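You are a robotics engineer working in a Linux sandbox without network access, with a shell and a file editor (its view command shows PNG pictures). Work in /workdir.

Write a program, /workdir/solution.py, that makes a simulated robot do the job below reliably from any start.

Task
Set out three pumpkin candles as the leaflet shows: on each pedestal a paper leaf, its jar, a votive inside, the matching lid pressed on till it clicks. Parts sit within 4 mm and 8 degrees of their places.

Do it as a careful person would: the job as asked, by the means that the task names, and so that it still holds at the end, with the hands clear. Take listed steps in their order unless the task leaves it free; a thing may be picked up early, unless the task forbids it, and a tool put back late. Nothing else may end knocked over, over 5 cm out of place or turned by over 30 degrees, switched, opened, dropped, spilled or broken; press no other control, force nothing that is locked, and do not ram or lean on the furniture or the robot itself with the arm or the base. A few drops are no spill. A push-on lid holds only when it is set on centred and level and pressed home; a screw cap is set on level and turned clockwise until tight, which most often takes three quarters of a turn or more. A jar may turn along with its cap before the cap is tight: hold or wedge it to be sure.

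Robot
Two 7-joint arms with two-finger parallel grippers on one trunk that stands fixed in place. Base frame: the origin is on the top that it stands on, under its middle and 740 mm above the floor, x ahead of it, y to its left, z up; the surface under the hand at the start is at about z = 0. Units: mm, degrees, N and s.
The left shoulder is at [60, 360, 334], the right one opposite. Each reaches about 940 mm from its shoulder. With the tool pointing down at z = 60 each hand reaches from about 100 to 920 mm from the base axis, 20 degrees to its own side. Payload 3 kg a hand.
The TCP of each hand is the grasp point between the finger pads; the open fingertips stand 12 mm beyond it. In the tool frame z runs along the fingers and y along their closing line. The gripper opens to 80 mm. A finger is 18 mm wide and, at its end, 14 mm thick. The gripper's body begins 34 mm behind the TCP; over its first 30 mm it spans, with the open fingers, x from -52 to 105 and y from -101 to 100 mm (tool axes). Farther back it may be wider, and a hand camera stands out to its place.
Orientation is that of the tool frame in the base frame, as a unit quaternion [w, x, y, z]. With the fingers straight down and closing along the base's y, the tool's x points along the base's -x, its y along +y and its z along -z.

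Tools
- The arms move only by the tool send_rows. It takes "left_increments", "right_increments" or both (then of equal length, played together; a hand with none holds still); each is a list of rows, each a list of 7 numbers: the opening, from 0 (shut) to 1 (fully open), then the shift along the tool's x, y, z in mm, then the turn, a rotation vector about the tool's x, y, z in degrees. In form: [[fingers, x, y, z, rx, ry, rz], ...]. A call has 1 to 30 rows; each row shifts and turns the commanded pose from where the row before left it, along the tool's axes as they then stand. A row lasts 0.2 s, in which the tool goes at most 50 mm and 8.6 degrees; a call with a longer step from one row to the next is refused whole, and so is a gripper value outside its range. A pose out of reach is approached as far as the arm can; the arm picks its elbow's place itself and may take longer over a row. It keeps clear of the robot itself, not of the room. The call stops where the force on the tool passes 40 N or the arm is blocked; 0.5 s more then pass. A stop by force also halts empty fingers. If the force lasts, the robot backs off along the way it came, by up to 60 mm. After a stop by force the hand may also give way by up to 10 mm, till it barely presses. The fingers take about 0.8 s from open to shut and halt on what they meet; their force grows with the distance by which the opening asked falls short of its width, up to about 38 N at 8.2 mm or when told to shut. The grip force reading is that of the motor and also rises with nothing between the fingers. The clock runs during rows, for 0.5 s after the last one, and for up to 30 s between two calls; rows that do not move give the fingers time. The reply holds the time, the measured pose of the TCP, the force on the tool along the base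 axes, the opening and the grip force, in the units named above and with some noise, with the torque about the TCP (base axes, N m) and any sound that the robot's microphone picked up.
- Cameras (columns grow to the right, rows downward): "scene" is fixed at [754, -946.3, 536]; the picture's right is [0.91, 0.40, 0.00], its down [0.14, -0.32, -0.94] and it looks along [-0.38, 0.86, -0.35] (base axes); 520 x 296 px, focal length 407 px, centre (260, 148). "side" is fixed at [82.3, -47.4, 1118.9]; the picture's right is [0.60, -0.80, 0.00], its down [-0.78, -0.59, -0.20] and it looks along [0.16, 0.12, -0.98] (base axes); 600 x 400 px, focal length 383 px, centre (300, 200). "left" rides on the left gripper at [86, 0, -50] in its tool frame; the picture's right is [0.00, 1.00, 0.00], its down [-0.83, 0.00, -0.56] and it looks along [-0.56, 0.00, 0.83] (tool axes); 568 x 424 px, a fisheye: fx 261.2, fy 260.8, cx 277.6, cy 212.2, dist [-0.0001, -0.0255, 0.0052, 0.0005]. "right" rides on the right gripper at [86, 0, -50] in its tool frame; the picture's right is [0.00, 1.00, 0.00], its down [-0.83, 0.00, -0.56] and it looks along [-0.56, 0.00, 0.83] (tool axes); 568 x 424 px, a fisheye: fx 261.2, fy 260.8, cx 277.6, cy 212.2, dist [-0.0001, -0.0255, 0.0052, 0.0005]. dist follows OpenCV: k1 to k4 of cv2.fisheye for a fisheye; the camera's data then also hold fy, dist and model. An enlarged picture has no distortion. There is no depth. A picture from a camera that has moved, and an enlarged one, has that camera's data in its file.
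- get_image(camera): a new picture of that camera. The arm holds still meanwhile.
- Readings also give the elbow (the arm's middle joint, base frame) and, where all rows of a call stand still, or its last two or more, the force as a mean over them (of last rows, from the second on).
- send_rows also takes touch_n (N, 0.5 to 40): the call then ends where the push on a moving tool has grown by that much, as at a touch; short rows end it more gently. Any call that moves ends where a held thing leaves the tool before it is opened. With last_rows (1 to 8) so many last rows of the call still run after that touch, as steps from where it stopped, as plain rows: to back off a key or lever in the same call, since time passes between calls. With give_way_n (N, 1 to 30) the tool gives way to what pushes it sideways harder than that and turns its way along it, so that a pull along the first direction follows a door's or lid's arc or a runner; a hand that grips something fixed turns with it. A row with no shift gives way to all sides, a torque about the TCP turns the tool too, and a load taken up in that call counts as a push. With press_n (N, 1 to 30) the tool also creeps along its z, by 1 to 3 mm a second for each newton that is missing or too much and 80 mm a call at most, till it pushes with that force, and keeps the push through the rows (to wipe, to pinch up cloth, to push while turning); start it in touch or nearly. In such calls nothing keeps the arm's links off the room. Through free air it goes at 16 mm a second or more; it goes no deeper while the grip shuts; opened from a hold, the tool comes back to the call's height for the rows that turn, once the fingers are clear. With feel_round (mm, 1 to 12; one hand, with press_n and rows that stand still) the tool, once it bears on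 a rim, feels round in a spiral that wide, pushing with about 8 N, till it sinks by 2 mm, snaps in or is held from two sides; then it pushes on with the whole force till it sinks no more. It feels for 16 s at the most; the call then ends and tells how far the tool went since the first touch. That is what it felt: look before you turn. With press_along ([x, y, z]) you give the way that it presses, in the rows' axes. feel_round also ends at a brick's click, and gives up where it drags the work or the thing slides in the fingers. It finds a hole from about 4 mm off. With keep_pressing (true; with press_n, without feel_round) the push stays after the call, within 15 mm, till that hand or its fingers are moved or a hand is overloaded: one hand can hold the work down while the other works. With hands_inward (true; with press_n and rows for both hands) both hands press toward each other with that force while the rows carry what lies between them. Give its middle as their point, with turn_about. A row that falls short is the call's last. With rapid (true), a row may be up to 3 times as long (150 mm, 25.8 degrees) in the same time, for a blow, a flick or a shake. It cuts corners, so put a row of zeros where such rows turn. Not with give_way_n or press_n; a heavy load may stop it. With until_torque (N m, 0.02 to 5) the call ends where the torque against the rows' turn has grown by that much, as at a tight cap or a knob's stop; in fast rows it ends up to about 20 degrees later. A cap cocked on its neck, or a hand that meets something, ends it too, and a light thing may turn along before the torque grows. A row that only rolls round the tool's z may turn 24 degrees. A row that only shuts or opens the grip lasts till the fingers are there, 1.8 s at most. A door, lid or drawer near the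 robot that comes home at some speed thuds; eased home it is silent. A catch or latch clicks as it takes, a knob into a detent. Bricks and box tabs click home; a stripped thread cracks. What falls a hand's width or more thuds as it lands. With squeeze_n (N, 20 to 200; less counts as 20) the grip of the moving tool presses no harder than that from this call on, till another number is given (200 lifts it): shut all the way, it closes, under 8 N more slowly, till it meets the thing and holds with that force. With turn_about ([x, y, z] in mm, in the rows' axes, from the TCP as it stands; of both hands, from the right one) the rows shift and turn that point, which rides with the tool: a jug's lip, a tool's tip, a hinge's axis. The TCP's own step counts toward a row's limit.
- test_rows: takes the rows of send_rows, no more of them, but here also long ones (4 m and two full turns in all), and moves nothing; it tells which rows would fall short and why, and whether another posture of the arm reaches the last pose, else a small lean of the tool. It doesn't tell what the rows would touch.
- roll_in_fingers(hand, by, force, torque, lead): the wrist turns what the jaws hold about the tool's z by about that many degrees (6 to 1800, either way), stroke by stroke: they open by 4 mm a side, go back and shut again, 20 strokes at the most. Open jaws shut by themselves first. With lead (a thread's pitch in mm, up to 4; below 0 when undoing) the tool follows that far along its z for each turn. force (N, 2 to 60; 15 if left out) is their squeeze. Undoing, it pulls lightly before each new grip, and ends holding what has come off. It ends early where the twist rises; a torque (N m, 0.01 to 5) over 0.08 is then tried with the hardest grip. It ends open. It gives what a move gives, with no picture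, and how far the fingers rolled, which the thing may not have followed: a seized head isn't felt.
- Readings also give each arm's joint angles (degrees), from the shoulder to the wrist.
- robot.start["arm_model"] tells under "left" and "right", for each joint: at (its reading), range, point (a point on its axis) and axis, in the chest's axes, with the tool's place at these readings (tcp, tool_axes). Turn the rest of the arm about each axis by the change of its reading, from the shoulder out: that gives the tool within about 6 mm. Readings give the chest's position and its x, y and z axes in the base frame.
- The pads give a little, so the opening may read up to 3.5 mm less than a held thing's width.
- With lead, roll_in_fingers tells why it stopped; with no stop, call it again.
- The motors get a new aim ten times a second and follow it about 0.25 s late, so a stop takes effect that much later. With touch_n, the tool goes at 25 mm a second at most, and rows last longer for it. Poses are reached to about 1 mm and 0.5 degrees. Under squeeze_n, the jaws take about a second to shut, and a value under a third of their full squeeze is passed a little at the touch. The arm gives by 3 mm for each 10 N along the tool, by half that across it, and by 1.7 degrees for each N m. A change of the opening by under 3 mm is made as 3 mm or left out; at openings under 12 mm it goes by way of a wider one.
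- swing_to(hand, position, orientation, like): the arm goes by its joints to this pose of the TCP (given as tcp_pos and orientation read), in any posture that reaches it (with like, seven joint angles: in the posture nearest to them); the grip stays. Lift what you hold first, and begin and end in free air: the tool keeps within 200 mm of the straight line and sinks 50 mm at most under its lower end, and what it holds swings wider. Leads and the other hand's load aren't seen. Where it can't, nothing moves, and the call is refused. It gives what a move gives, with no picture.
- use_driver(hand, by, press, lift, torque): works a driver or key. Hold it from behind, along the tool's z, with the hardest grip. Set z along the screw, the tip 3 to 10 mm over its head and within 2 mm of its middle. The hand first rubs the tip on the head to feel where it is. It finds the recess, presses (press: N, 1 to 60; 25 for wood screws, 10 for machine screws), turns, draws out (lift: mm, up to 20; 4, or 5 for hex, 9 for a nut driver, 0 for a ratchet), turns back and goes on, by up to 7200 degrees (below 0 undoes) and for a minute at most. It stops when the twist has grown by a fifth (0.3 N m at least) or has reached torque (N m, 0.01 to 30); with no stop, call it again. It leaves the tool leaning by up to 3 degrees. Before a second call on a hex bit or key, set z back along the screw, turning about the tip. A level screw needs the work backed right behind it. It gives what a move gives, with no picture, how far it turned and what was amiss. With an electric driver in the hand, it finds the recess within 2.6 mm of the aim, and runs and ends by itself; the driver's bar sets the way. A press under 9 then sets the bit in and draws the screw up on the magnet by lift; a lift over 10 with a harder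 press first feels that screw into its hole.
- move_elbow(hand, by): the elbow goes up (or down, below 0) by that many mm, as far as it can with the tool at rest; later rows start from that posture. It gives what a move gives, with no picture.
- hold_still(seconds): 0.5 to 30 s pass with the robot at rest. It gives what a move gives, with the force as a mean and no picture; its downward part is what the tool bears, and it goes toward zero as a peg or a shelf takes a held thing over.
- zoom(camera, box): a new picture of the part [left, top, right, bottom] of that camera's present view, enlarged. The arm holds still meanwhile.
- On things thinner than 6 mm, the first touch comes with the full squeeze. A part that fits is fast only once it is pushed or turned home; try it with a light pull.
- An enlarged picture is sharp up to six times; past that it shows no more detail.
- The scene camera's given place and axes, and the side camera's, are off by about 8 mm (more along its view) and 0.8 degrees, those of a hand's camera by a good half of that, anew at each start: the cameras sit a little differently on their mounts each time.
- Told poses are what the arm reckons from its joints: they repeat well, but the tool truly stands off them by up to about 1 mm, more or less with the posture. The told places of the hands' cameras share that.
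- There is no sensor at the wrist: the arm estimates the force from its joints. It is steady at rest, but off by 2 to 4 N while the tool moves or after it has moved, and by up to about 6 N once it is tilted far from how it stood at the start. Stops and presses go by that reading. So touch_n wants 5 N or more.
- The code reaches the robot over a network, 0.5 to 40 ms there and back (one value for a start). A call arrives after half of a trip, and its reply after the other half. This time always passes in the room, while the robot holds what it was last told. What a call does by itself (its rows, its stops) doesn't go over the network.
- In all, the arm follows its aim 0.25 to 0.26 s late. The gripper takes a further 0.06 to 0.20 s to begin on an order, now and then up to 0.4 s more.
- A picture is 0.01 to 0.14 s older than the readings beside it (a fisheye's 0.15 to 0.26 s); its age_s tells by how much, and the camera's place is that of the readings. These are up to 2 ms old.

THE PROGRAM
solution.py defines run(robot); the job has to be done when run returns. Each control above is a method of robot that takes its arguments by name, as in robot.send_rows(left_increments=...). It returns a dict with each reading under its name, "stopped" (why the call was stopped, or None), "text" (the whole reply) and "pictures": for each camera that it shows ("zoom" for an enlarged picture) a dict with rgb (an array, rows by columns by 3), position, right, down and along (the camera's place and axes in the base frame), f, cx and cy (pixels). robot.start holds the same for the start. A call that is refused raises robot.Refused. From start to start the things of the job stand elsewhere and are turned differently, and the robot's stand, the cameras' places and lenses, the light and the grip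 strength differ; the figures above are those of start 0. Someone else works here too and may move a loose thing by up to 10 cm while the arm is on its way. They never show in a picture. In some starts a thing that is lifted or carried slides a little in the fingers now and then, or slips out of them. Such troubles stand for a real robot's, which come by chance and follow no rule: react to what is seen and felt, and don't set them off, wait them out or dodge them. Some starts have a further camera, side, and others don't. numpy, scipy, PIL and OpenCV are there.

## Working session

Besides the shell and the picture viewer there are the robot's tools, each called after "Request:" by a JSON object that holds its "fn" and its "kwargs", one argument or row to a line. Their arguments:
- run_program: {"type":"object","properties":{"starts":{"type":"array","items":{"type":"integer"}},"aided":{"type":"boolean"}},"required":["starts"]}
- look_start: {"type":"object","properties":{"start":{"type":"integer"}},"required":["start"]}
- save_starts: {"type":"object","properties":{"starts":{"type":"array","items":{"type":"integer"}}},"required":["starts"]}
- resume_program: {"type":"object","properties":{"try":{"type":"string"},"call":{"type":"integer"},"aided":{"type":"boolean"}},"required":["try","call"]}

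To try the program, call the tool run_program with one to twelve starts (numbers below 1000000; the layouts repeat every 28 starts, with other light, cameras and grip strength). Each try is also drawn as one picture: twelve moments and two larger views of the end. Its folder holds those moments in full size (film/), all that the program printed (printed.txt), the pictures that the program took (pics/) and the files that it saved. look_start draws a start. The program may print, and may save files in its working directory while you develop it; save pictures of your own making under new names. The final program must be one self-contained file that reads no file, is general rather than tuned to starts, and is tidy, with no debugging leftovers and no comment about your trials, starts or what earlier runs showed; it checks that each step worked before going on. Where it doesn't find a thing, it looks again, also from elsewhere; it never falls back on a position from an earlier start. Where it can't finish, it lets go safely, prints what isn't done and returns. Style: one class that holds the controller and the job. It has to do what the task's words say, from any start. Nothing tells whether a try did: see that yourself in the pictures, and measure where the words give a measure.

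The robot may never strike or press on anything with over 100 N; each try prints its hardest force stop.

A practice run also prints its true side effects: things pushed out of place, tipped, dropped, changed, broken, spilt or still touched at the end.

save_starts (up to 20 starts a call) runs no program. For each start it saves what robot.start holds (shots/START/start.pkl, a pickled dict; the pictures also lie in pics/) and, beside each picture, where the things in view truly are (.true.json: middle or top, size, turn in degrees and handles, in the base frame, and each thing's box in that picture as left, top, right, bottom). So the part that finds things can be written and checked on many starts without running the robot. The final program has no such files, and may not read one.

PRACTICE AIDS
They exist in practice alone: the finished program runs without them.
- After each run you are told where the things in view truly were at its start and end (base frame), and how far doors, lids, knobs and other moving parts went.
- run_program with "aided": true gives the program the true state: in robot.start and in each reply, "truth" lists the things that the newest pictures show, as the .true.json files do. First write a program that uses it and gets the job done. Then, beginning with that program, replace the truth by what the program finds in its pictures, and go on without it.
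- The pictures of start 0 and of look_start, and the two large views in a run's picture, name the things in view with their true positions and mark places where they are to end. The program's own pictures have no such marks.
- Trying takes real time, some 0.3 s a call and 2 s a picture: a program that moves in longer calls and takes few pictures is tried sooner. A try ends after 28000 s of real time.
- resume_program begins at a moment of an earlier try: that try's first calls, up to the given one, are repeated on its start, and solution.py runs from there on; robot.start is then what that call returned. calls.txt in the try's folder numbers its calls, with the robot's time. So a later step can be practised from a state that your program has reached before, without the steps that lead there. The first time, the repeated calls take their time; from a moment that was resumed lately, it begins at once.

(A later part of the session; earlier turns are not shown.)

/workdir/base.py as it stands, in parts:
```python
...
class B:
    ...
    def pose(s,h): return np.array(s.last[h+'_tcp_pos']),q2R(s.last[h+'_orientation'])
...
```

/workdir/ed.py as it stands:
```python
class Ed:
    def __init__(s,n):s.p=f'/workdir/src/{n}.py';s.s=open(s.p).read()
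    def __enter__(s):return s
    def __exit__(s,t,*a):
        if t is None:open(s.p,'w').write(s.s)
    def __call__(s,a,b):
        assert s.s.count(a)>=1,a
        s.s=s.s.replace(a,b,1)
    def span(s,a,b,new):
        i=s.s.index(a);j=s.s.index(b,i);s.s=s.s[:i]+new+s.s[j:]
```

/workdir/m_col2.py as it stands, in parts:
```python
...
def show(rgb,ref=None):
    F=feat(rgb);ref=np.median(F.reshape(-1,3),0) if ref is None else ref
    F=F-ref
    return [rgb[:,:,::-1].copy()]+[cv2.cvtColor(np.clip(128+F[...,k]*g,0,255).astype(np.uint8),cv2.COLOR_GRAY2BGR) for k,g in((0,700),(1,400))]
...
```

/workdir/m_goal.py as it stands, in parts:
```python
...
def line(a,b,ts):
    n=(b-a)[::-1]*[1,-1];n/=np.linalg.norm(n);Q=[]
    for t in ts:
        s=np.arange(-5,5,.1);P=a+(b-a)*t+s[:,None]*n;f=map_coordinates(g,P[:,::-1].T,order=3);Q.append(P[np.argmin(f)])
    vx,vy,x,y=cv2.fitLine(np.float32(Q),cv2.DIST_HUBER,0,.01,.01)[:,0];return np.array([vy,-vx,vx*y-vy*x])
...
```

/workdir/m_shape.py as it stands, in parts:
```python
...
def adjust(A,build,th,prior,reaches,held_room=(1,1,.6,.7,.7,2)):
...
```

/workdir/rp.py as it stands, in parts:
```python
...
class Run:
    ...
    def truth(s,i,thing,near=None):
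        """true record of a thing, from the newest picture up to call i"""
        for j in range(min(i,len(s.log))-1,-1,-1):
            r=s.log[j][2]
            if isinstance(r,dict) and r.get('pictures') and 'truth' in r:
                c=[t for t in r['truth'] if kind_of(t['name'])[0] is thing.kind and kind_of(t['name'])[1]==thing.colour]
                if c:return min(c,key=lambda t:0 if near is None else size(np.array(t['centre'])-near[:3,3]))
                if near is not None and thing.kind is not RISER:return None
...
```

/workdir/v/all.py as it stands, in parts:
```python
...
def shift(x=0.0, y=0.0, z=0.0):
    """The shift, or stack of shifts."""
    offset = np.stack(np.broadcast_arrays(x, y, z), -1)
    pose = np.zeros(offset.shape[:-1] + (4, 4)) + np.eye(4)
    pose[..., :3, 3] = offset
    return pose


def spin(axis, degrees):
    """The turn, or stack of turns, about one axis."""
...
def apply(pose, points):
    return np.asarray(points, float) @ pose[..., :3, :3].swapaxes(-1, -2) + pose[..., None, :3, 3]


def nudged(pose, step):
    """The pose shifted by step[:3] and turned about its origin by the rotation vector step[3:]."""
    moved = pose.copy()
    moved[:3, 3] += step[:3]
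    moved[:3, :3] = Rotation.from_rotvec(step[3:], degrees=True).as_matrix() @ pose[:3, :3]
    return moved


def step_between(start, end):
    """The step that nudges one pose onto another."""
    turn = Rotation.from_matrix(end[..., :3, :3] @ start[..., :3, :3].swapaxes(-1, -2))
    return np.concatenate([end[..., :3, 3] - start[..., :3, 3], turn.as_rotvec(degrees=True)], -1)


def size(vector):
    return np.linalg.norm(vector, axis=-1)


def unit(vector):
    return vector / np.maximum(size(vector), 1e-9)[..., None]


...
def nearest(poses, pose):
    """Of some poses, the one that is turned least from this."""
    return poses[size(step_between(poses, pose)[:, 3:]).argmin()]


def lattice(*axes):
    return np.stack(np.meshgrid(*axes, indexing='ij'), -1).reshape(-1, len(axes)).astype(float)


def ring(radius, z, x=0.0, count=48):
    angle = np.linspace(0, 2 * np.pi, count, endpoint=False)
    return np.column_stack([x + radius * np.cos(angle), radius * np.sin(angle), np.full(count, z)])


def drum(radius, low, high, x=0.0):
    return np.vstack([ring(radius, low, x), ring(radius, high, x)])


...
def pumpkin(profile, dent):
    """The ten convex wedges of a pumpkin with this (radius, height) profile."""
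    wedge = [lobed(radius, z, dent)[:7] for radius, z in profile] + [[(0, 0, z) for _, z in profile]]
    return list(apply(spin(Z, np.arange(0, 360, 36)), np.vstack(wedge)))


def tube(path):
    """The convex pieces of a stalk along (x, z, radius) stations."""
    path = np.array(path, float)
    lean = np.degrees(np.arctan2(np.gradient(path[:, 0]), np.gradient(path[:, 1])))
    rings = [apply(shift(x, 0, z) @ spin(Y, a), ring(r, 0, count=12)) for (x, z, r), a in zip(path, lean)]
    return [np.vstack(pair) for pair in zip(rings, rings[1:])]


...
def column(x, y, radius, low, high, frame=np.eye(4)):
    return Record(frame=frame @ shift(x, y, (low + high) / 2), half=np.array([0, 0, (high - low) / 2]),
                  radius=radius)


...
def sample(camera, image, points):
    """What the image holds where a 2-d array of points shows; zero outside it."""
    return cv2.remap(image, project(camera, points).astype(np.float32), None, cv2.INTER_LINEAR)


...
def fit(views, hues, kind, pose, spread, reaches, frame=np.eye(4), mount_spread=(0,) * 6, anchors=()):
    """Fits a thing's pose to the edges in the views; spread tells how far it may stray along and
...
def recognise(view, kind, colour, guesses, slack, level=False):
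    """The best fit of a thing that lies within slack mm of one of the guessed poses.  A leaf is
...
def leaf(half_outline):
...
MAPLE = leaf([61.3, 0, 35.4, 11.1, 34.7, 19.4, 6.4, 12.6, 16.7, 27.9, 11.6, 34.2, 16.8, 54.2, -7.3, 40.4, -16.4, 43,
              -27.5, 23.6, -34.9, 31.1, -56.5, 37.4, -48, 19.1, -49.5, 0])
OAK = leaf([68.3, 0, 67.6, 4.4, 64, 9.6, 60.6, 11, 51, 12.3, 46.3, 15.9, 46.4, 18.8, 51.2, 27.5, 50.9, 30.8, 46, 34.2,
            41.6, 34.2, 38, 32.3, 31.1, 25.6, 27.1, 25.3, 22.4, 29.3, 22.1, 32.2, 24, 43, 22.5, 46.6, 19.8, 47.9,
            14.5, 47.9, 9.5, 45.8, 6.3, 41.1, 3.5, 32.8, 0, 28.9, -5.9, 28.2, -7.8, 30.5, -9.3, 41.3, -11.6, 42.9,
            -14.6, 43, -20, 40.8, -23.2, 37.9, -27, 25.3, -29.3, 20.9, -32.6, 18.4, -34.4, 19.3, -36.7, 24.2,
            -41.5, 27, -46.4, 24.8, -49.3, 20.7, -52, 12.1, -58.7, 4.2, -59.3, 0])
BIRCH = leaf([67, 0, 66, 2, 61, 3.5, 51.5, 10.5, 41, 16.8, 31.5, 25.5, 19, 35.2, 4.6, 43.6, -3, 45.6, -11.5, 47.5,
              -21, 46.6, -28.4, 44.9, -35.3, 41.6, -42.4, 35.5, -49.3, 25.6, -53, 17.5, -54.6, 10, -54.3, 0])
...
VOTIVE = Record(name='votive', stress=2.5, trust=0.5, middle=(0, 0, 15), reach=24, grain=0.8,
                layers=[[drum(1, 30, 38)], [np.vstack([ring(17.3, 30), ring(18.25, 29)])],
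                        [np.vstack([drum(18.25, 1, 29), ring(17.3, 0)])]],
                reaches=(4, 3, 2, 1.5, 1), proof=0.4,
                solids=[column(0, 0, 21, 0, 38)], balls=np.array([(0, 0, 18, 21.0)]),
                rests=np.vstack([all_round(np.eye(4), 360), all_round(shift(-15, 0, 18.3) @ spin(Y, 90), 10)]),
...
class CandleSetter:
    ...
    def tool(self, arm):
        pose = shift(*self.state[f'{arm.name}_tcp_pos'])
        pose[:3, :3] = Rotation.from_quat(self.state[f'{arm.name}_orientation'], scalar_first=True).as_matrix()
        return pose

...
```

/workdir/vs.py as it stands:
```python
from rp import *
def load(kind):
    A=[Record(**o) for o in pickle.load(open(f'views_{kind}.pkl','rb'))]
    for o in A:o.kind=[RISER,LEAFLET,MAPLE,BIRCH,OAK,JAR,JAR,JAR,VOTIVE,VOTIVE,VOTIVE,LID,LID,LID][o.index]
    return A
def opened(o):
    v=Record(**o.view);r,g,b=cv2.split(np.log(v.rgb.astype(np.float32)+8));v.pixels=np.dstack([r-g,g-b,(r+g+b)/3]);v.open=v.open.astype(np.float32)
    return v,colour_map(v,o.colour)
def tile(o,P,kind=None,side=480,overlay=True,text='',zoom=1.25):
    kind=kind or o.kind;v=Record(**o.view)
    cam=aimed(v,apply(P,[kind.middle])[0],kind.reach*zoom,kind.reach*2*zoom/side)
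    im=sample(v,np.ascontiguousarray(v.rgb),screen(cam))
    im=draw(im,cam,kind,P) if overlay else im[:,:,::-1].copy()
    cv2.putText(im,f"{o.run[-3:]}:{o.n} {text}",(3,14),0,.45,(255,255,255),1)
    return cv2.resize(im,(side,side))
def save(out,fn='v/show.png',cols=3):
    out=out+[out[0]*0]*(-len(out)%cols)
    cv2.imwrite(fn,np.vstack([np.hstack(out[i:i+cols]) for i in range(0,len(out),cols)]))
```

View /workdir/v/show.png

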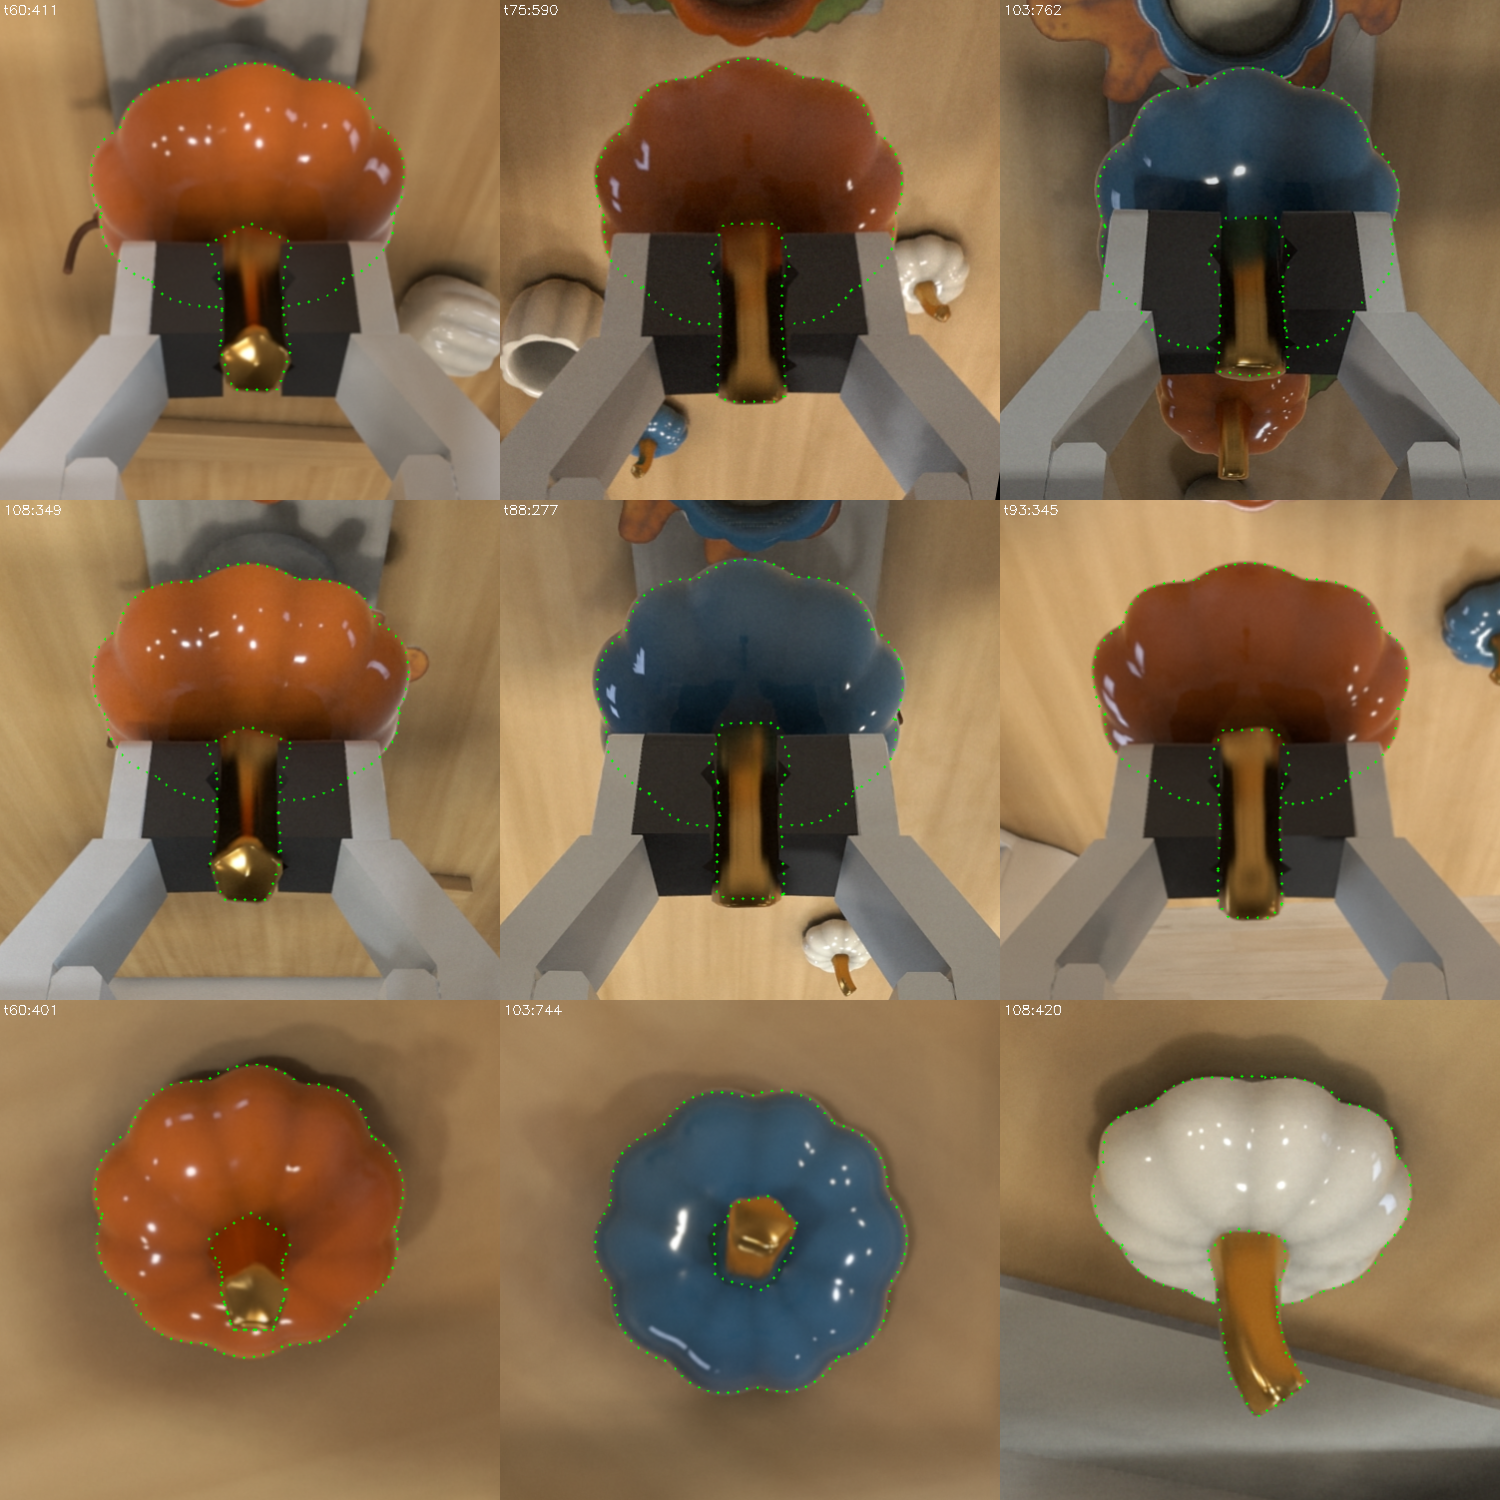

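```bash
cd /workdir; python - <<'EOF'
from ed import Ed
with Ed('a_head') as r:
    r('def tube(path):','def tube(path, sides):')
    r('ring(r, 0, count=12)) for (x, z, r), a','ring(r, 0, count=sides)) for (x, z, r), a')
with Ed('c_things') as r:
    r("(-8.6, 26))])","(-8.6, 26))], 12)")
    r.span("             layers=[tube([(0, 22, 6.3)","             reaches=(4, 3, 2, 1.5, 1), proof=0.4,\n             solids=[column(0, 0, 29","""             layers=[tube([(0, 20.5, 7), (0, 26, 5.2), (0.85, 33, 4.75), (2.5, 40, 4.9), (6.7, 44.2, 5)], 5),
                     pumpkin([(26.4, 6.6), (26.5, 9), (25.6, 13), (23.1, 16.5), (18.8, 19.5), (13.6, 22)], 0.07)
                     + [drum(18.8, 0, 7)]],
""")
EOF
cat > m_vot.py <<'EOF'
from m_shape import *
A=load('votive');A=[o for o in A if o.held or o.lift<5]
def build(t):
    return Record(**{**vars(VOTIVE),'layers':[[drum(t[0],30,t[1])],[np.vstack([ring(t[2],t[3]),ring(t[4],t[5])])],[np.vstack([ring(t[4],t[5]),ring(t[6],t[7]),ring(t[8],0)])]]})
th=adjust(A,build,[1,38,17.3,30,18.25,29,18.25,1,17.3],[.4]+[1]*8,(2,1.5,1.5,1,1,1))
H_=[o for o in A if o.held];O=[o for o in A if not o.held]
save([tile(o,o.P,build(th),side=400) for o in H_[::6][:6]+O[::12][:3]])
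EOF
python m_vot.py
cat > m_stalk.py <<'EOF'
from m_shape import *
B=load('leaf')
for K in(MAPLE,OAK,BIRCH):
    A=[o for o in B if o.kind is K and(o.held or o.lift>30 or o.lift<1.5)]
    blade=K.layers[-1][0];root=blade[len(blade)//2,0]
    def build(t):
        return Record(**{**vars(K),'layers':[tube([(root+x,z,t[7]) for x,z in((t[0],2),(t[1],t[2]),(t[3],9),(t[4],17),(t[5],t[6]))],12),[blade*[t[8],t[9],0]+[t[11],0,t[10]]]]})
    th=adjust(A,build,[0,-4,4,-6.5,-8,-8.6,26,2,1,1,.5,0],[1]*7+[.4,.02,.02,.7,.5],(3,2,1.5,1.5,1),(1,1,.8,1.5,1.5,2))
    H_=[o for o in A if o.held];print(len(A),len(H_),root)
    save([tile(o,o.P,build(th),side=600,zoom=1.1) for o in H_[::3][:6]],f'v/stalk{len(blade)}.png')
EOF
python m_stalk.py; ls v/stalk*
```

```text
0 Q 0.638 0.685 held [-0.42  0.16  0.21  0.02] [0.46 0.57 0.2  0.05] hover [0.28 0.19 0.07 0.01] [0.64 0.44 0.15 0.05]
1 Q 0.769 0.88 held [-0.18  0.24  0.31  0.  ] [0.5  0.68 0.27 0.05] hover [ 0.35  0.2  -0.08  0.01] [0.7  0.46 0.12 0.04]
2 Q 0.804 0.887 held [-0.2   0.26  0.24 -0.  ] [0.5  0.71 0.27 0.05] hover [ 0.31  0.19 -0.11  0.01] [0.71 0.46 0.13 0.04]
3 Q 0.836 0.91 held [-0.16  0.27  0.3  -0.  ] [0.52 0.72 0.33 0.09] hover [ 0.29  0.19 -0.14  0.02] [0.73 0.47 0.17 0.07]
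4 Q 0.841 0.912 held [-0.12  0.27  0.31 -0.01] [0.53 0.72 0.32 0.08] hover [ 0.29  0.19 -0.12  0.02] [0.73 0.47 0.18 0.08]
5 Q 0.843 0.914 held [-0.1   0.27  0.29 -0.01] [0.53 0.72 0.32 0.07] hover [ 0.29  0.19 -0.13  0.02] [0.73 0.47 0.18 0.07]
[0.848, 37.958, 17.81, 29.852, 18.532, 28.641, 18.224, 1.84, 16.981]
0 Q 0.787 0.861 held [ 0.15  0.25  0.59 -0.  ] [0.62 0.46 0.35 0.35] hover [ 0.04  0.36  0.19 -0.14] [0.43 0.44 0.1  0.25]
1 Q 0.896 0.914 held [0.22 0.25 0.27 0.02] [0.71 0.51 0.49 0.37] hover [ 0.19  0.32 -0.02 -0.15] [0.43 0.44 0.16 0.25]
2 Q 0.903 0.926 held [0.15 0.27 0.28 0.02] [0.71 0.52 0.53 0.37] hover [ 0.09  0.36 -0.   -0.15] [0.44 0.45 0.18 0.26]
3 Q 0.912 0.929 held [0.16 0.27 0.24 0.02] [0.7  0.52 0.54 0.38] hover [ 0.07  0.37 -0.   -0.15] [0.44 0.45 0.18 0.26]
4 Q 0.919 0.935 held [0.16 0.27 0.24 0.02] [0.71 0.52 0.54 0.38] hover [ 0.07  0.37 -0.   -0.15] [0.44 0.45 0.18 0.26]
[0.306, -4.518, 4.464, -6.402, -7.966, -8.784, 25.674, 1.995, 1.005, 1.004, 1.112, 0.081]
86 25 -49.5
0 Q 0.403 0.8 held [0.37 0.   0.36 0.02] [0.53 0.38 0.38 0.21] hover [ 0.11 -0.06  0.17 -0.03] [0.99 0.65 0.14 0.43]
1 Q 0.491 0.872 held [0.27 0.01 0.34 0.03] [0.49 0.43 0.42 0.26] hover [ 0.09 -0.05  0.12 -0.04] [0.89 0.72 0.19 0.41]
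2 Q 0.528 0.882 held [ 0.28 -0.    0.25  0.04] [0.49 0.43 0.39 0.27] hover [ 0.14 -0.04  0.07 -0.05] [0.85 0.74 0.21 0.41]
3 Q 0.532 0.883 held [ 0.28 -0.01  0.24  0.04] [0.49 0.44 0.39 0.28] hover [ 0.15 -0.04  0.06 -0.05] [0.84 0.74 0.2  0.41]
4 Q 0.545 0.894 held [ 0.27 -0.01  0.23  0.04] [0.48 0.44 0.39 0.28] hover [ 0.16 -0.04  0.06 -0.05] [0.83 0.74 0.21 0.41]
[0.239, -4.107, 3.562, -6.834, -8.197, -8.738, 25.519, 2.007, 1.001, 1.0, 1.376, 0.452]
66 16 -59.29999923706055
0 Q 0.507 0.62 held [ 0.13  0.07  0.46 -0.02] [0.29 0.41 0.4  0.21] hover [-0.47 -0.23 -0.08 -0.03] [0.61 0.55 0.16 0.02]
1 Q 0.535 0.683 held [0.13 0.09 0.39 0.04] [0.33 0.44 0.41 0.25] hover [-0.44 -0.24 -0.07 -0.03] [0.66 0.61 0.19 0.06]
2 Q 0.549 0.697 held [ 0.09  0.1   0.35 -0.  ] [0.34 0.48 0.43 0.28] hover [-0.48 -0.23 -0.07 -0.05] [0.72 0.61 0.18 0.07]
3 Q 0.552 0.706 held [ 0.05  0.11  0.26 -0.01] [0.33 0.49 0.43 0.28] hover [-0.53 -0.21 -0.09 -0.03] [0.78 0.6  0.17 0.06]
4 Q 0.57 0.723 held [0.03 0.13 0.21 0.01] [0.33 0.45 0.43 0.29] hover [-0.56 -0.19 -0.08 -0.02] [0.79 0.59 0.16 0.08]
[0.621, -3.654, 4.036, -6.973, -8.419, -9.351, 26.433, 1.948, 0.989, 0.99, 1.906, 0.192]
40 11 -54.29999923706055
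v/stalk26.png
v/stalk34.png
v/stalk82.png
```

View /workdir/v/show.png

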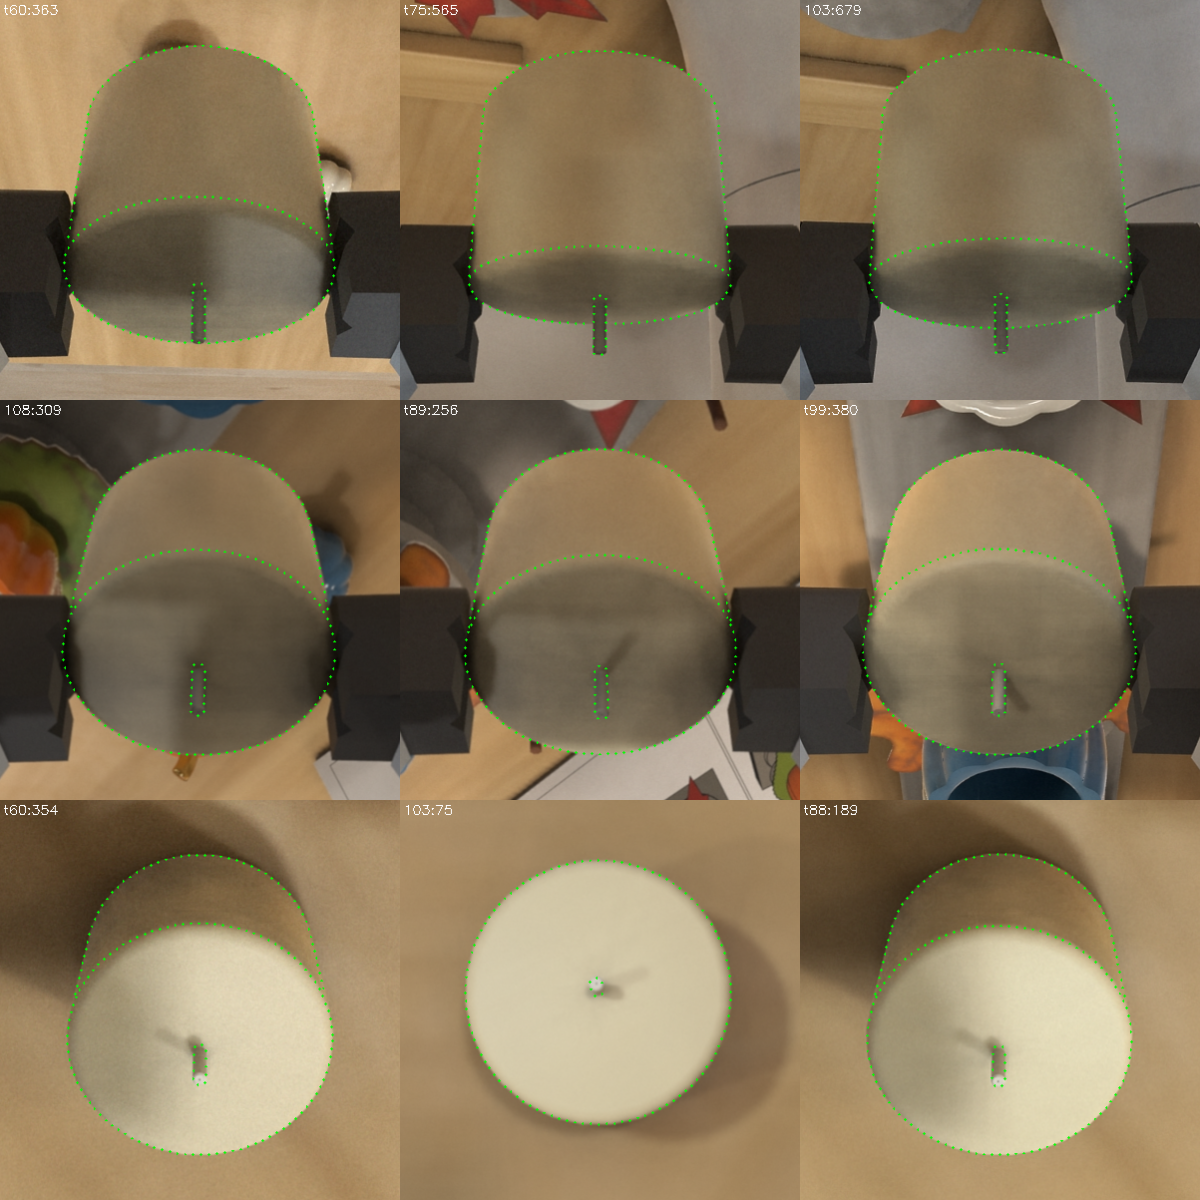

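```bash
cd /workdir; python - <<'EOF'
import cv2,numpy as np
a=cv2.imread('v/stalk82.png');b=cv2.imread('v/stalk34.png')
cv2.imwrite('v/show.png',np.vstack([a[:600],b[:600]]))
EOF
```

```text
(no output)
```

View /workdir/v/show.png

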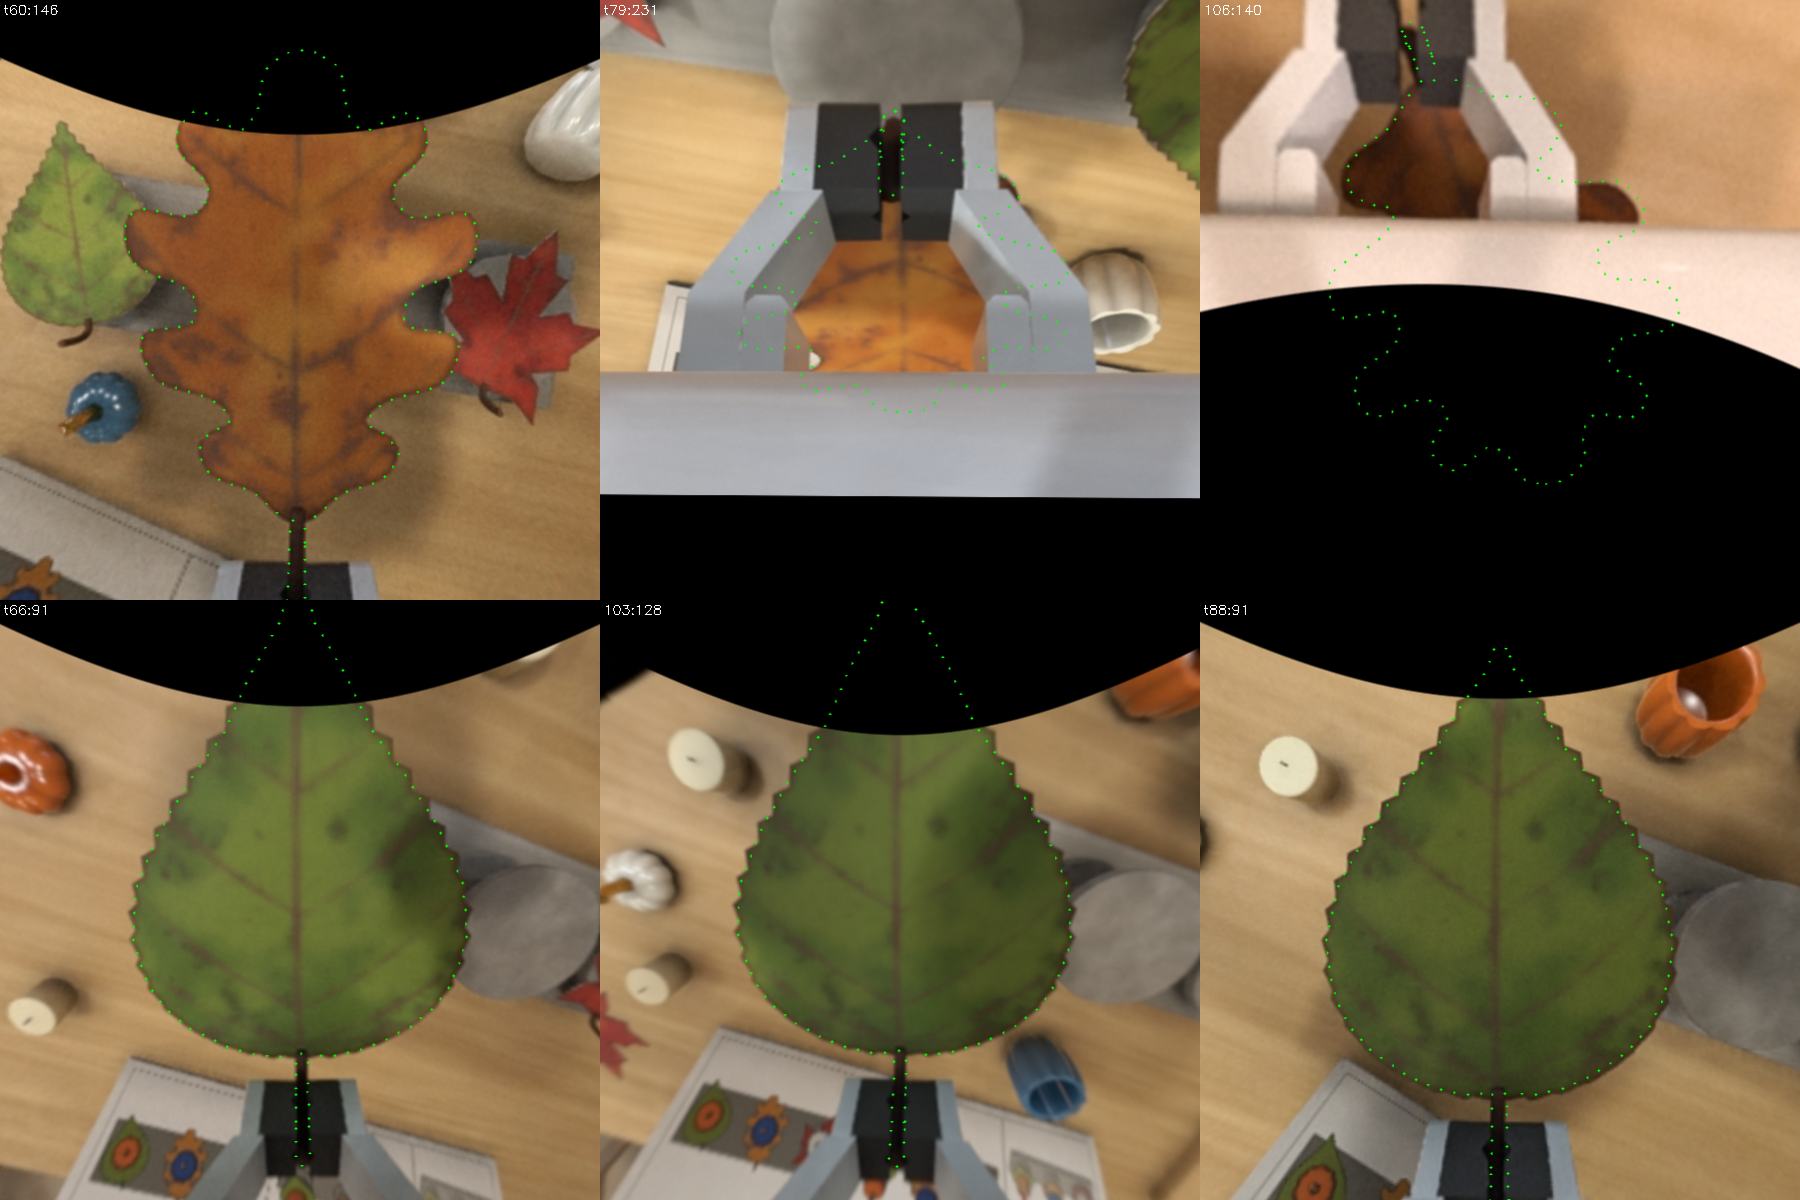

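```bash
cd /workdir; cat > m_birch.py <<'EOF'
from vs import *
B=[o for o in load('leaf') if o.kind is BIRCH and(o.held or o.dist<230)]
blade=BIRCH.layers[-1][0]*[1,1,0]+[0,0,1.2];K=Record(**{**vars(BIRCH),'layers':[BIRCH.layers[0],[blade]]})
s=8;G=lattice(np.arange(-55*s,55*s+1)/s,np.arange(-62*s,74*s)/s,[1.2])[:,[1,0,2]].reshape(110*s+1,-1,3)
acc=0;w=0;rgb=0
for o in B:
    v,hue=opened(o);f=fit([v],[hue],K,o.truth,(2,2,.3,1,1,2),(3,2,1.5,1));P=apply(f.pose,G.reshape(-1,3)).reshape(G.shape)
    u=(sample(v,v.open,P)>.99)*(3 if o.held else 1)*(f.quality>.45)
    rgb=rgb+sample(v,v.rgb.astype(np.float32),P)*u[...,None];w=w+u
im=(rgb/np.maximum(w,1)[...,None]).astype(np.uint8)[:,:,::-1].copy()
np.save('v/birch.npy',im)
for x in range(-60,75,10):cv2.line(im,((x+62)*s,0),((x+62)*s,8),(255,255,255));cv2.putText(im,str(x),((x+62)*s,20),0,.4,(255,255,255))
cv2.imwrite('v/show.png',im)
EOF
python m_birch.py
```

```text
(no output)
```

View /workdir/v/show.png

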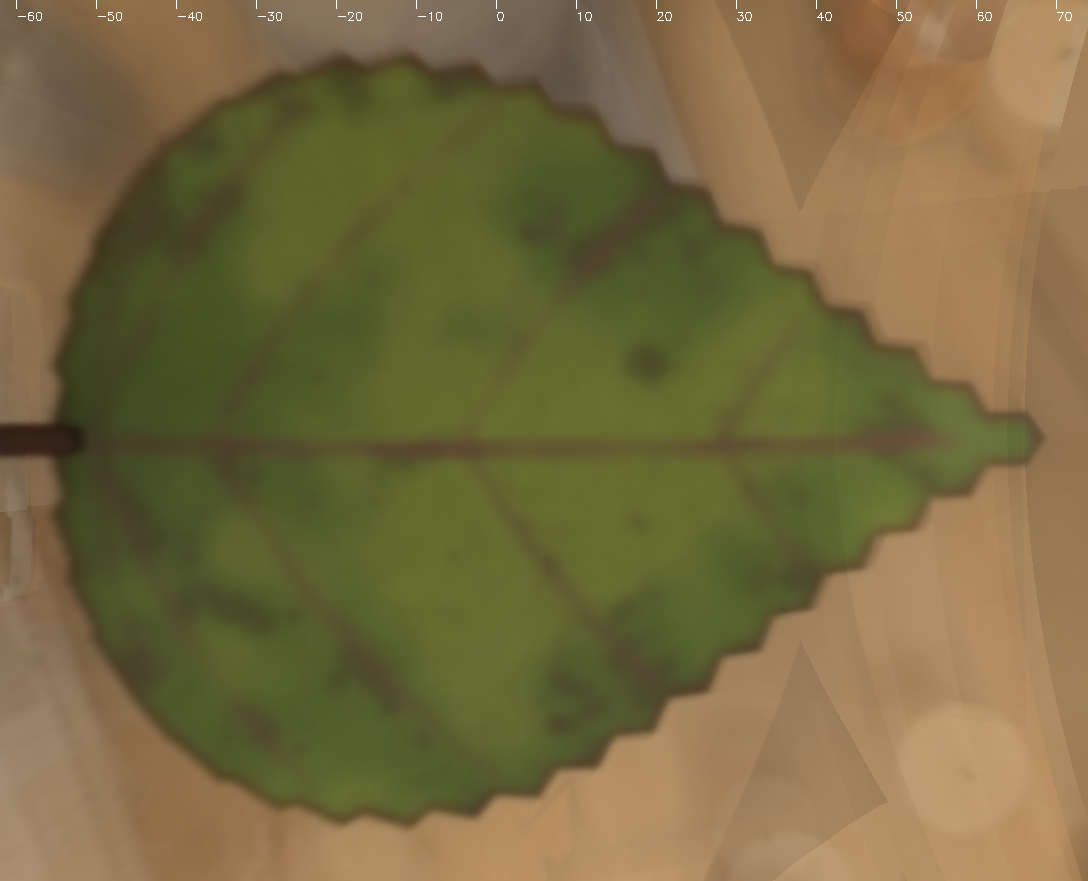

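```bash
cd /workdir; python - <<'EOF'
from ed import Ed
with Ed('c_things') as r:
    r("np.full(len(outline), 0.5)","np.full(len(outline), 1.2)")
    r("((0, 2), (-4, 4), (-6.5, 9), (-8, 17), (-8.6, 26))","((0.3, 2), (-4.2, 4), (-6.6, 9), (-8.1, 17), (-8.8, 25.7))")
    r.span("                layers=[[drum(1, 30, 38)]","                reaches=(4, 3, 2, 1.5, 1), proof=0.4,\n                solids=[column(0, 0, 21","""                layers=[[drum(0.85, 30, 38)], [np.vstack([ring(17.8, 29.9), ring(18.5, 28.7)])],
                        [np.vstack([ring(18.5, 28.7), ring(18.25, 1.8), ring(17, 0)])]],
""")
EOF
cat > t_rec.py <<'EOF'
from vs import *
np.set_printoptions(precision=2)
TOOTH=leaf([68.5,0,66.5,3.1,61,3.2,59.4,6.9,54.2,7.2,52.6,11.2,47.6,11.9,46,16.1,41.1,16.9,39.5,21.2,34.6,22,33,26.3,28.2,27.1,26.5,31.5,21.6,32.2,19.7,36.3,14.7,37.1,12.5,41,7.5,41.3,5.2,44.7,0.1,44.6,-2.6,47.2,-7.7,46.6,-10.9,48.5,-16,47.1,-19.4,48.2,-24.1,46.1,-27.4,46.1,-34.9,42.3,-41.6,36.6,-50.1,25.1,-53.4,17.3,-55.2,9.1,-54.5,0])
def test(A,K=None,full=False):
    rng=np.random.default_rng(0);E=[];Q=[]
    for o in A:
        k=K or o.kind;v,hue=opened(o);lev=k.name=='leaf' and o.lift>30
        P=nudged(o.truth,np.r_[rng.normal(0,4,2),0,0,0,rng.normal(0,4)])
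        m=shift(*apply(P,[k.middle])[0]);g=m@spin(Z,np.array([0,-12,12]))@inv(m)@P
        if full:g=shift(*P[:2,3],o.truth[2,3] if o.lift>30 else 0)@k.rests
        f=recognise(v,k,o.colour,g,26 if full else 14,lev);Q.append(f.quality)
        d=step_between(o.truth,nearest(f.pose@k.turns,o.truth));x=unit(np.cross(o.tool[:3,1],[0,0,-1]))
        E.append([d[:3]@x,d[:3]@np.cross([0,0,-1],x),d[2],size(d[3:5]),0 if k is VOTIVE else d[5]]);o.found=f;o.e=np.array(E[-1])
    E=np.array(E);bad=(size(E[:,:3])>3)|(abs(E[:,4])>4)
    print(len(A),'bad',bad.sum(),'mean',E[~bad].mean(0),'sd',E[~bad].std(0),'Q',np.percentile(Q,[0,10,50]))
    for o,b in zip(A,bad):
        if b:print('   ',o.run,o.n,o.colour,o.e,round(o.found.quality,2),round(o.dist))
if __name__=='__main__':
    B=[o for o in load('leaf') if o.kind is BIRCH and not o.held]
    for full in(False,True):
        test(B,BIRCH,full);test(B,TOOTH,full)
EOF
python t_rec.py
```

```text
34 bad 2 mean [-0.07 -0.03 -0.27  0.6   0.16] sd [0.72 0.85 0.52 1.18 0.34] Q [0.62 0.64 0.68]
    014_start99 86 green [-1.1  -0.75 -2.95  0.29  0.36] 0.79 188
    014_start99 114 green [-2.84 -0.68 -2.85  1.57 -0.05] 0.79 204
34 bad 8 mean [-0.07 -0.14 -0.15  0.05  0.22] sd [0.75 1.   0.18 0.07 0.27] Q [0.6  0.64 0.72]
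    013_start66 81 green [-0.81  1.25 -3.34  1.26  0.26] 0.77 163
    014_start106 81 green [ 0.11  0.66 -3.59  0.91 -0.91] 0.81 183
    014_start108 84 green [-0.37 -0.59 -3.58  0.96  0.64] 0.8 179
    014_start85 82 green [-0.79  0.25 -3.57  2.3  -0.26] 0.85 186
    014_start89 82 green [-0.3   0.14 -3.93  1.1   0.17] 0.81 179
    014_start93 82 green [-0.21  0.3  -3.47  0.5   0.06] 0.77 170
    014_start99 86 green [-1.46 -0.72 -4.33  1.26  0.4 ] 0.82 188
    014_start99 114 green [-3.13 -0.68 -4.51  1.22 -0.06] 0.83 204
34 bad 27 mean [-0.56  0.34 -1.27  1.92 -0.07] sd [0.48 0.59 1.17 1.43 0.46] Q [0.44 0.48 0.53]
    013_start60 100 green [ 3.97  0.77  8.    0.02 -1.54] 0.63 235
    013_start66 101 green [ 2.44  2.25  7.97  0.04 -1.38] 0.53 249
    013_start75 175 green [ 3.02 -1.05  7.97  0.02 -0.9 ] 0.57 234
    013_start75 182 green [-2.16 -1.06  7.98  0.01  0.04] 0.54 163
    013_start75 201 green [ 3.26  1.7   7.98  0.03 -1.11] 0.56 241
    013_start79 153 green [-0.46  2.4   7.99  0.02  2.5 ] 0.52 238
    014_start103 140 green [ 3.97 -0.2   7.96  0.02 -1.32] 0.49 240
    014_start103 493 green [ 2.7  -2.36  7.98  0.03 -1.33] 0.47 266
    014_start106 102 green [ 3.25  1.63  7.98  0.03 -2.07] 0.55 250
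    014_start106 236 green [-0.88  1.09  7.98  0.03 -1.77] 0.56 258
    014_start106 261 green [-1.24  1.03  7.98  0.03 -1.82] 0.53 258
    014_start108 105 green [ 2.96 -0.11  8.01  0.04 -1.37] 0.46 246
    014_start108 215 green [-1.74  2.06  7.99  0.02  2.22] 0.48 271
    014_start85 103 green [ 3.18  1.22  7.97  0.05 -1.74] 0.52 241
    014_start85 238 green [ 2.96 -0.24  7.99  0.03 -1.63] 0.51 266
    014_start88 102 green [ 1.   -0.51  7.98  0.02  1.54] 0.48 239
    014_start88 157 green [-1.    1.44  8.01  0.02 -1.36] 0.54 279
    014_start89 103 green [-1.73  0.04  7.99  0.    0.33] 0.44 248
    014_start89 214 green [ 0.13  2.45  7.99  0.01 -0.75] 0.48 262
    014_start93 104 green [ 0.62 -2.78  7.98  0.02  2.23] 0.48 245
    014_start93 192 green [-0.85  1.69  7.99  0.02 -1.5 ] 0.56 278
    014_start99 86 green [-0.77 -0.71 -4.22  2.36  0.4 ] 0.79 188
    014_start99 114 green [-3.07 -0.67 -1.01  3.65  0.02] 0.75 204
    014_start99 149 green [-1.4   1.09  7.97  0.03  2.4 ] 0.48 237
    014_start99 278 green [-1.56  0.95  7.97  0.02  2.05] 0.49 263
    014_start99 309 green [-1.13  0.78  7.98  0.02  2.47] 0.48 262
    014_start99 340 green [-1.29  0.37  7.98  0.02  2.07] 0.49 262
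34 bad 32 mean [-0.81 -0.03 -1.52  0.5   0.15] sd [0.45 0.39 1.07 0.06 0.01] Q [0.39 0.42 0.49]
    013_start60 100 green [ 4.25 -1.63  7.99  0.01  0.49] 0.57 235
    013_start66 81 green [-0.67  1.24 -3.71  0.77  0.25] 0.78 163
    013_start66 101 green [ 3.1   2.54  8.    0.04 -1.6 ] 0.48 249
    013_start75 175 green [ 3.63 -0.34  8.02  0.02 -1.75] 0.52 234
    013_start75 182 green [ 3.87 -4.78  7.99  0.01  3.71] 0.49 163
    013_start75 201 green [ 3.79  1.78  7.99  0.04 -1.18] 0.5 241
    013_start79 153 green [-1.14  1.68  7.97  0.02  1.87] 0.42 238
    014_start103 140 green [ 4.79 -0.36  8.    0.02 -1.86] 0.41 240
    014_start103 493 green [ 2.39 -2.65  7.98  0.03 -1.14] 0.44 266
    014_start106 81 green [ 0.13  0.66 -3.75  0.79 -0.9 ] 0.8 183
    014_start106 102 green [ 3.79  1.49  8.    0.03 -2.08] 0.48 250
    014_start106 236 green [-1.33  1.36  7.98  0.02 -2.2 ] 0.46 258
    014_start106 261 green [-0.17  2.42  7.99  0.02 -0.79] 0.46 258
    014_start108 84 green [-0.38 -0.59 -3.72  0.97  0.64] 0.81 179
    014_start108 105 green [ 2.99 -0.8   8.01  0.02 -0.86] 0.45 246
    014_start108 215 green [-1.58  1.2   7.98  0.01  1.53] 0.39 271
    014_start85 82 green [-0.82  0.25 -3.39  2.47 -0.27] 0.85 186
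    014_start85 103 green [ 3.66  0.52  8.01  0.02 -1.19] 0.5 241
    014_start85 238 green [ 3.1  -1.32  8.01  0.02 -0.97] 0.45 266
    014_start88 102 green [ 3.98 -0.09  7.99  0.03 -0.78] 0.52 239
    014_start88 157 green [-1.27  1.89  8.    0.02 -1.63] 0.5 279
    014_start89 82 green [-0.3   0.14 -4.06  1.05  0.16] 0.81 179
    014_start89 103 green [ 3.58 -0.66  7.97  0.01  1.09] 0.46 248
    014_start89 214 green [ 0.3   2.75  7.99  0.02 -0.58] 0.46 262
    014_start93 104 green [ 0.09 -3.23  7.98  0.01  2.85] 0.42 245
    014_start93 192 green [-0.91  2.26  8.    0.01 -1.48] 0.52 278
    014_start99 86 green [-1.34 -0.71 -5.28  0.35  0.42] 0.84 188
    014_start99 114 green [-3.26 -0.62 -3.    4.1   0.  ] 0.79 204
    014_start99 149 green [-1.27  2.13  7.99  0.02  3.21] 0.41 237
    014_start99 278 green [-1.42  1.88  7.98  0.02  2.83] 0.44 263
    014_start99 309 green [-1.4   1.62  7.97  0.02  2.93] 0.44 262
    014_start99 340 green [-1.36  1.64  7.98  0.02  2.96] 0.43 262
```

```bash
cd /workdir; cat > /tmp/a.py <<'EOF'
import sys;sys.path.insert(0,'/workdir')
from m_shape import *
from t_rec import TOOTH,test
B=load('leaf')
for K0,K in((BIRCH,TOOTH),(OAK,OAK),(MAPLE,MAPLE)):
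    A=[o for o in B if o.kind is K0]
    print(sorted((round(o.lift),o.held) for o in A if o.lift<30))
    blade=K.layers[-1][0]
    def build(t):return Record(**{**vars(K),'layers':[K.layers[0],[blade*[t[0],t[1],0]+[t[3],0,t[2]]]]})
    for sel,nme in((lambda o:o.held,'held'),(lambda o:not o.held and o.lift>30,'ped'),(lambda o:not o.held and o.lift<30,'table')):
        S=[o for o in A if sel(o)]
        import io,contextlib,warnings;warnings.simplefilter('ignore')
        with contextlib.redirect_stdout(io.StringIO()):th=adjust(S,build,[1,1,1.2,0],[.03,.03,.05,.5],(3,2,1.5,1.5),(1,1,.5,1.5,1.5,2))
        print(nme,len(S),th.round(3).tolist())
EOF
python /tmp/a.py
```

```text
[(0, False), (0, False), (0, False), (0, False), (16, False), (16, False), (16, False), (16, False), (16, False)]
held 11 [0.998, 0.995, 1.2, 0.005]
ped 25 [0.983, 0.985, 1.244, 0.202]
table 9 [0.981, 0.976, 1.21, 0.065]
[(0, False), (0, False), (0, False), (0, False), (0, False), (0, False), (0, False), (0, False), (0, False), (0, False), (0, False), (0, False), (0, False), (0, False), (0, False), (0, False), (0, False), (0, False), (0, False), (0, False), (16, False)]
held 16 [1.009, 1.008, 1.201, 0.547]
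ped 30 [1.001, 1.0, 1.182, 0.402]
table 21 [1.002, 1.002, 1.183, 0.566]
[(0, False), (0, False), (0, False), (0, False), (0, False), (0, False), (0, False), (0, False), (0, False), (0, False), (0, False), (0, False), (0, False), (0, False), (0, False), (0, False), (0, False), (0, False), (0, False), (0, False), (0, False), (0, False), (16, False), (16, False)]
held 25 [1.007, 1.007, 1.206, 0.198]
ped 39 [1.003, 1.003, 1.198, -0.019]
table 24 [1.004, 1.004, 1.236, 0.175]
```

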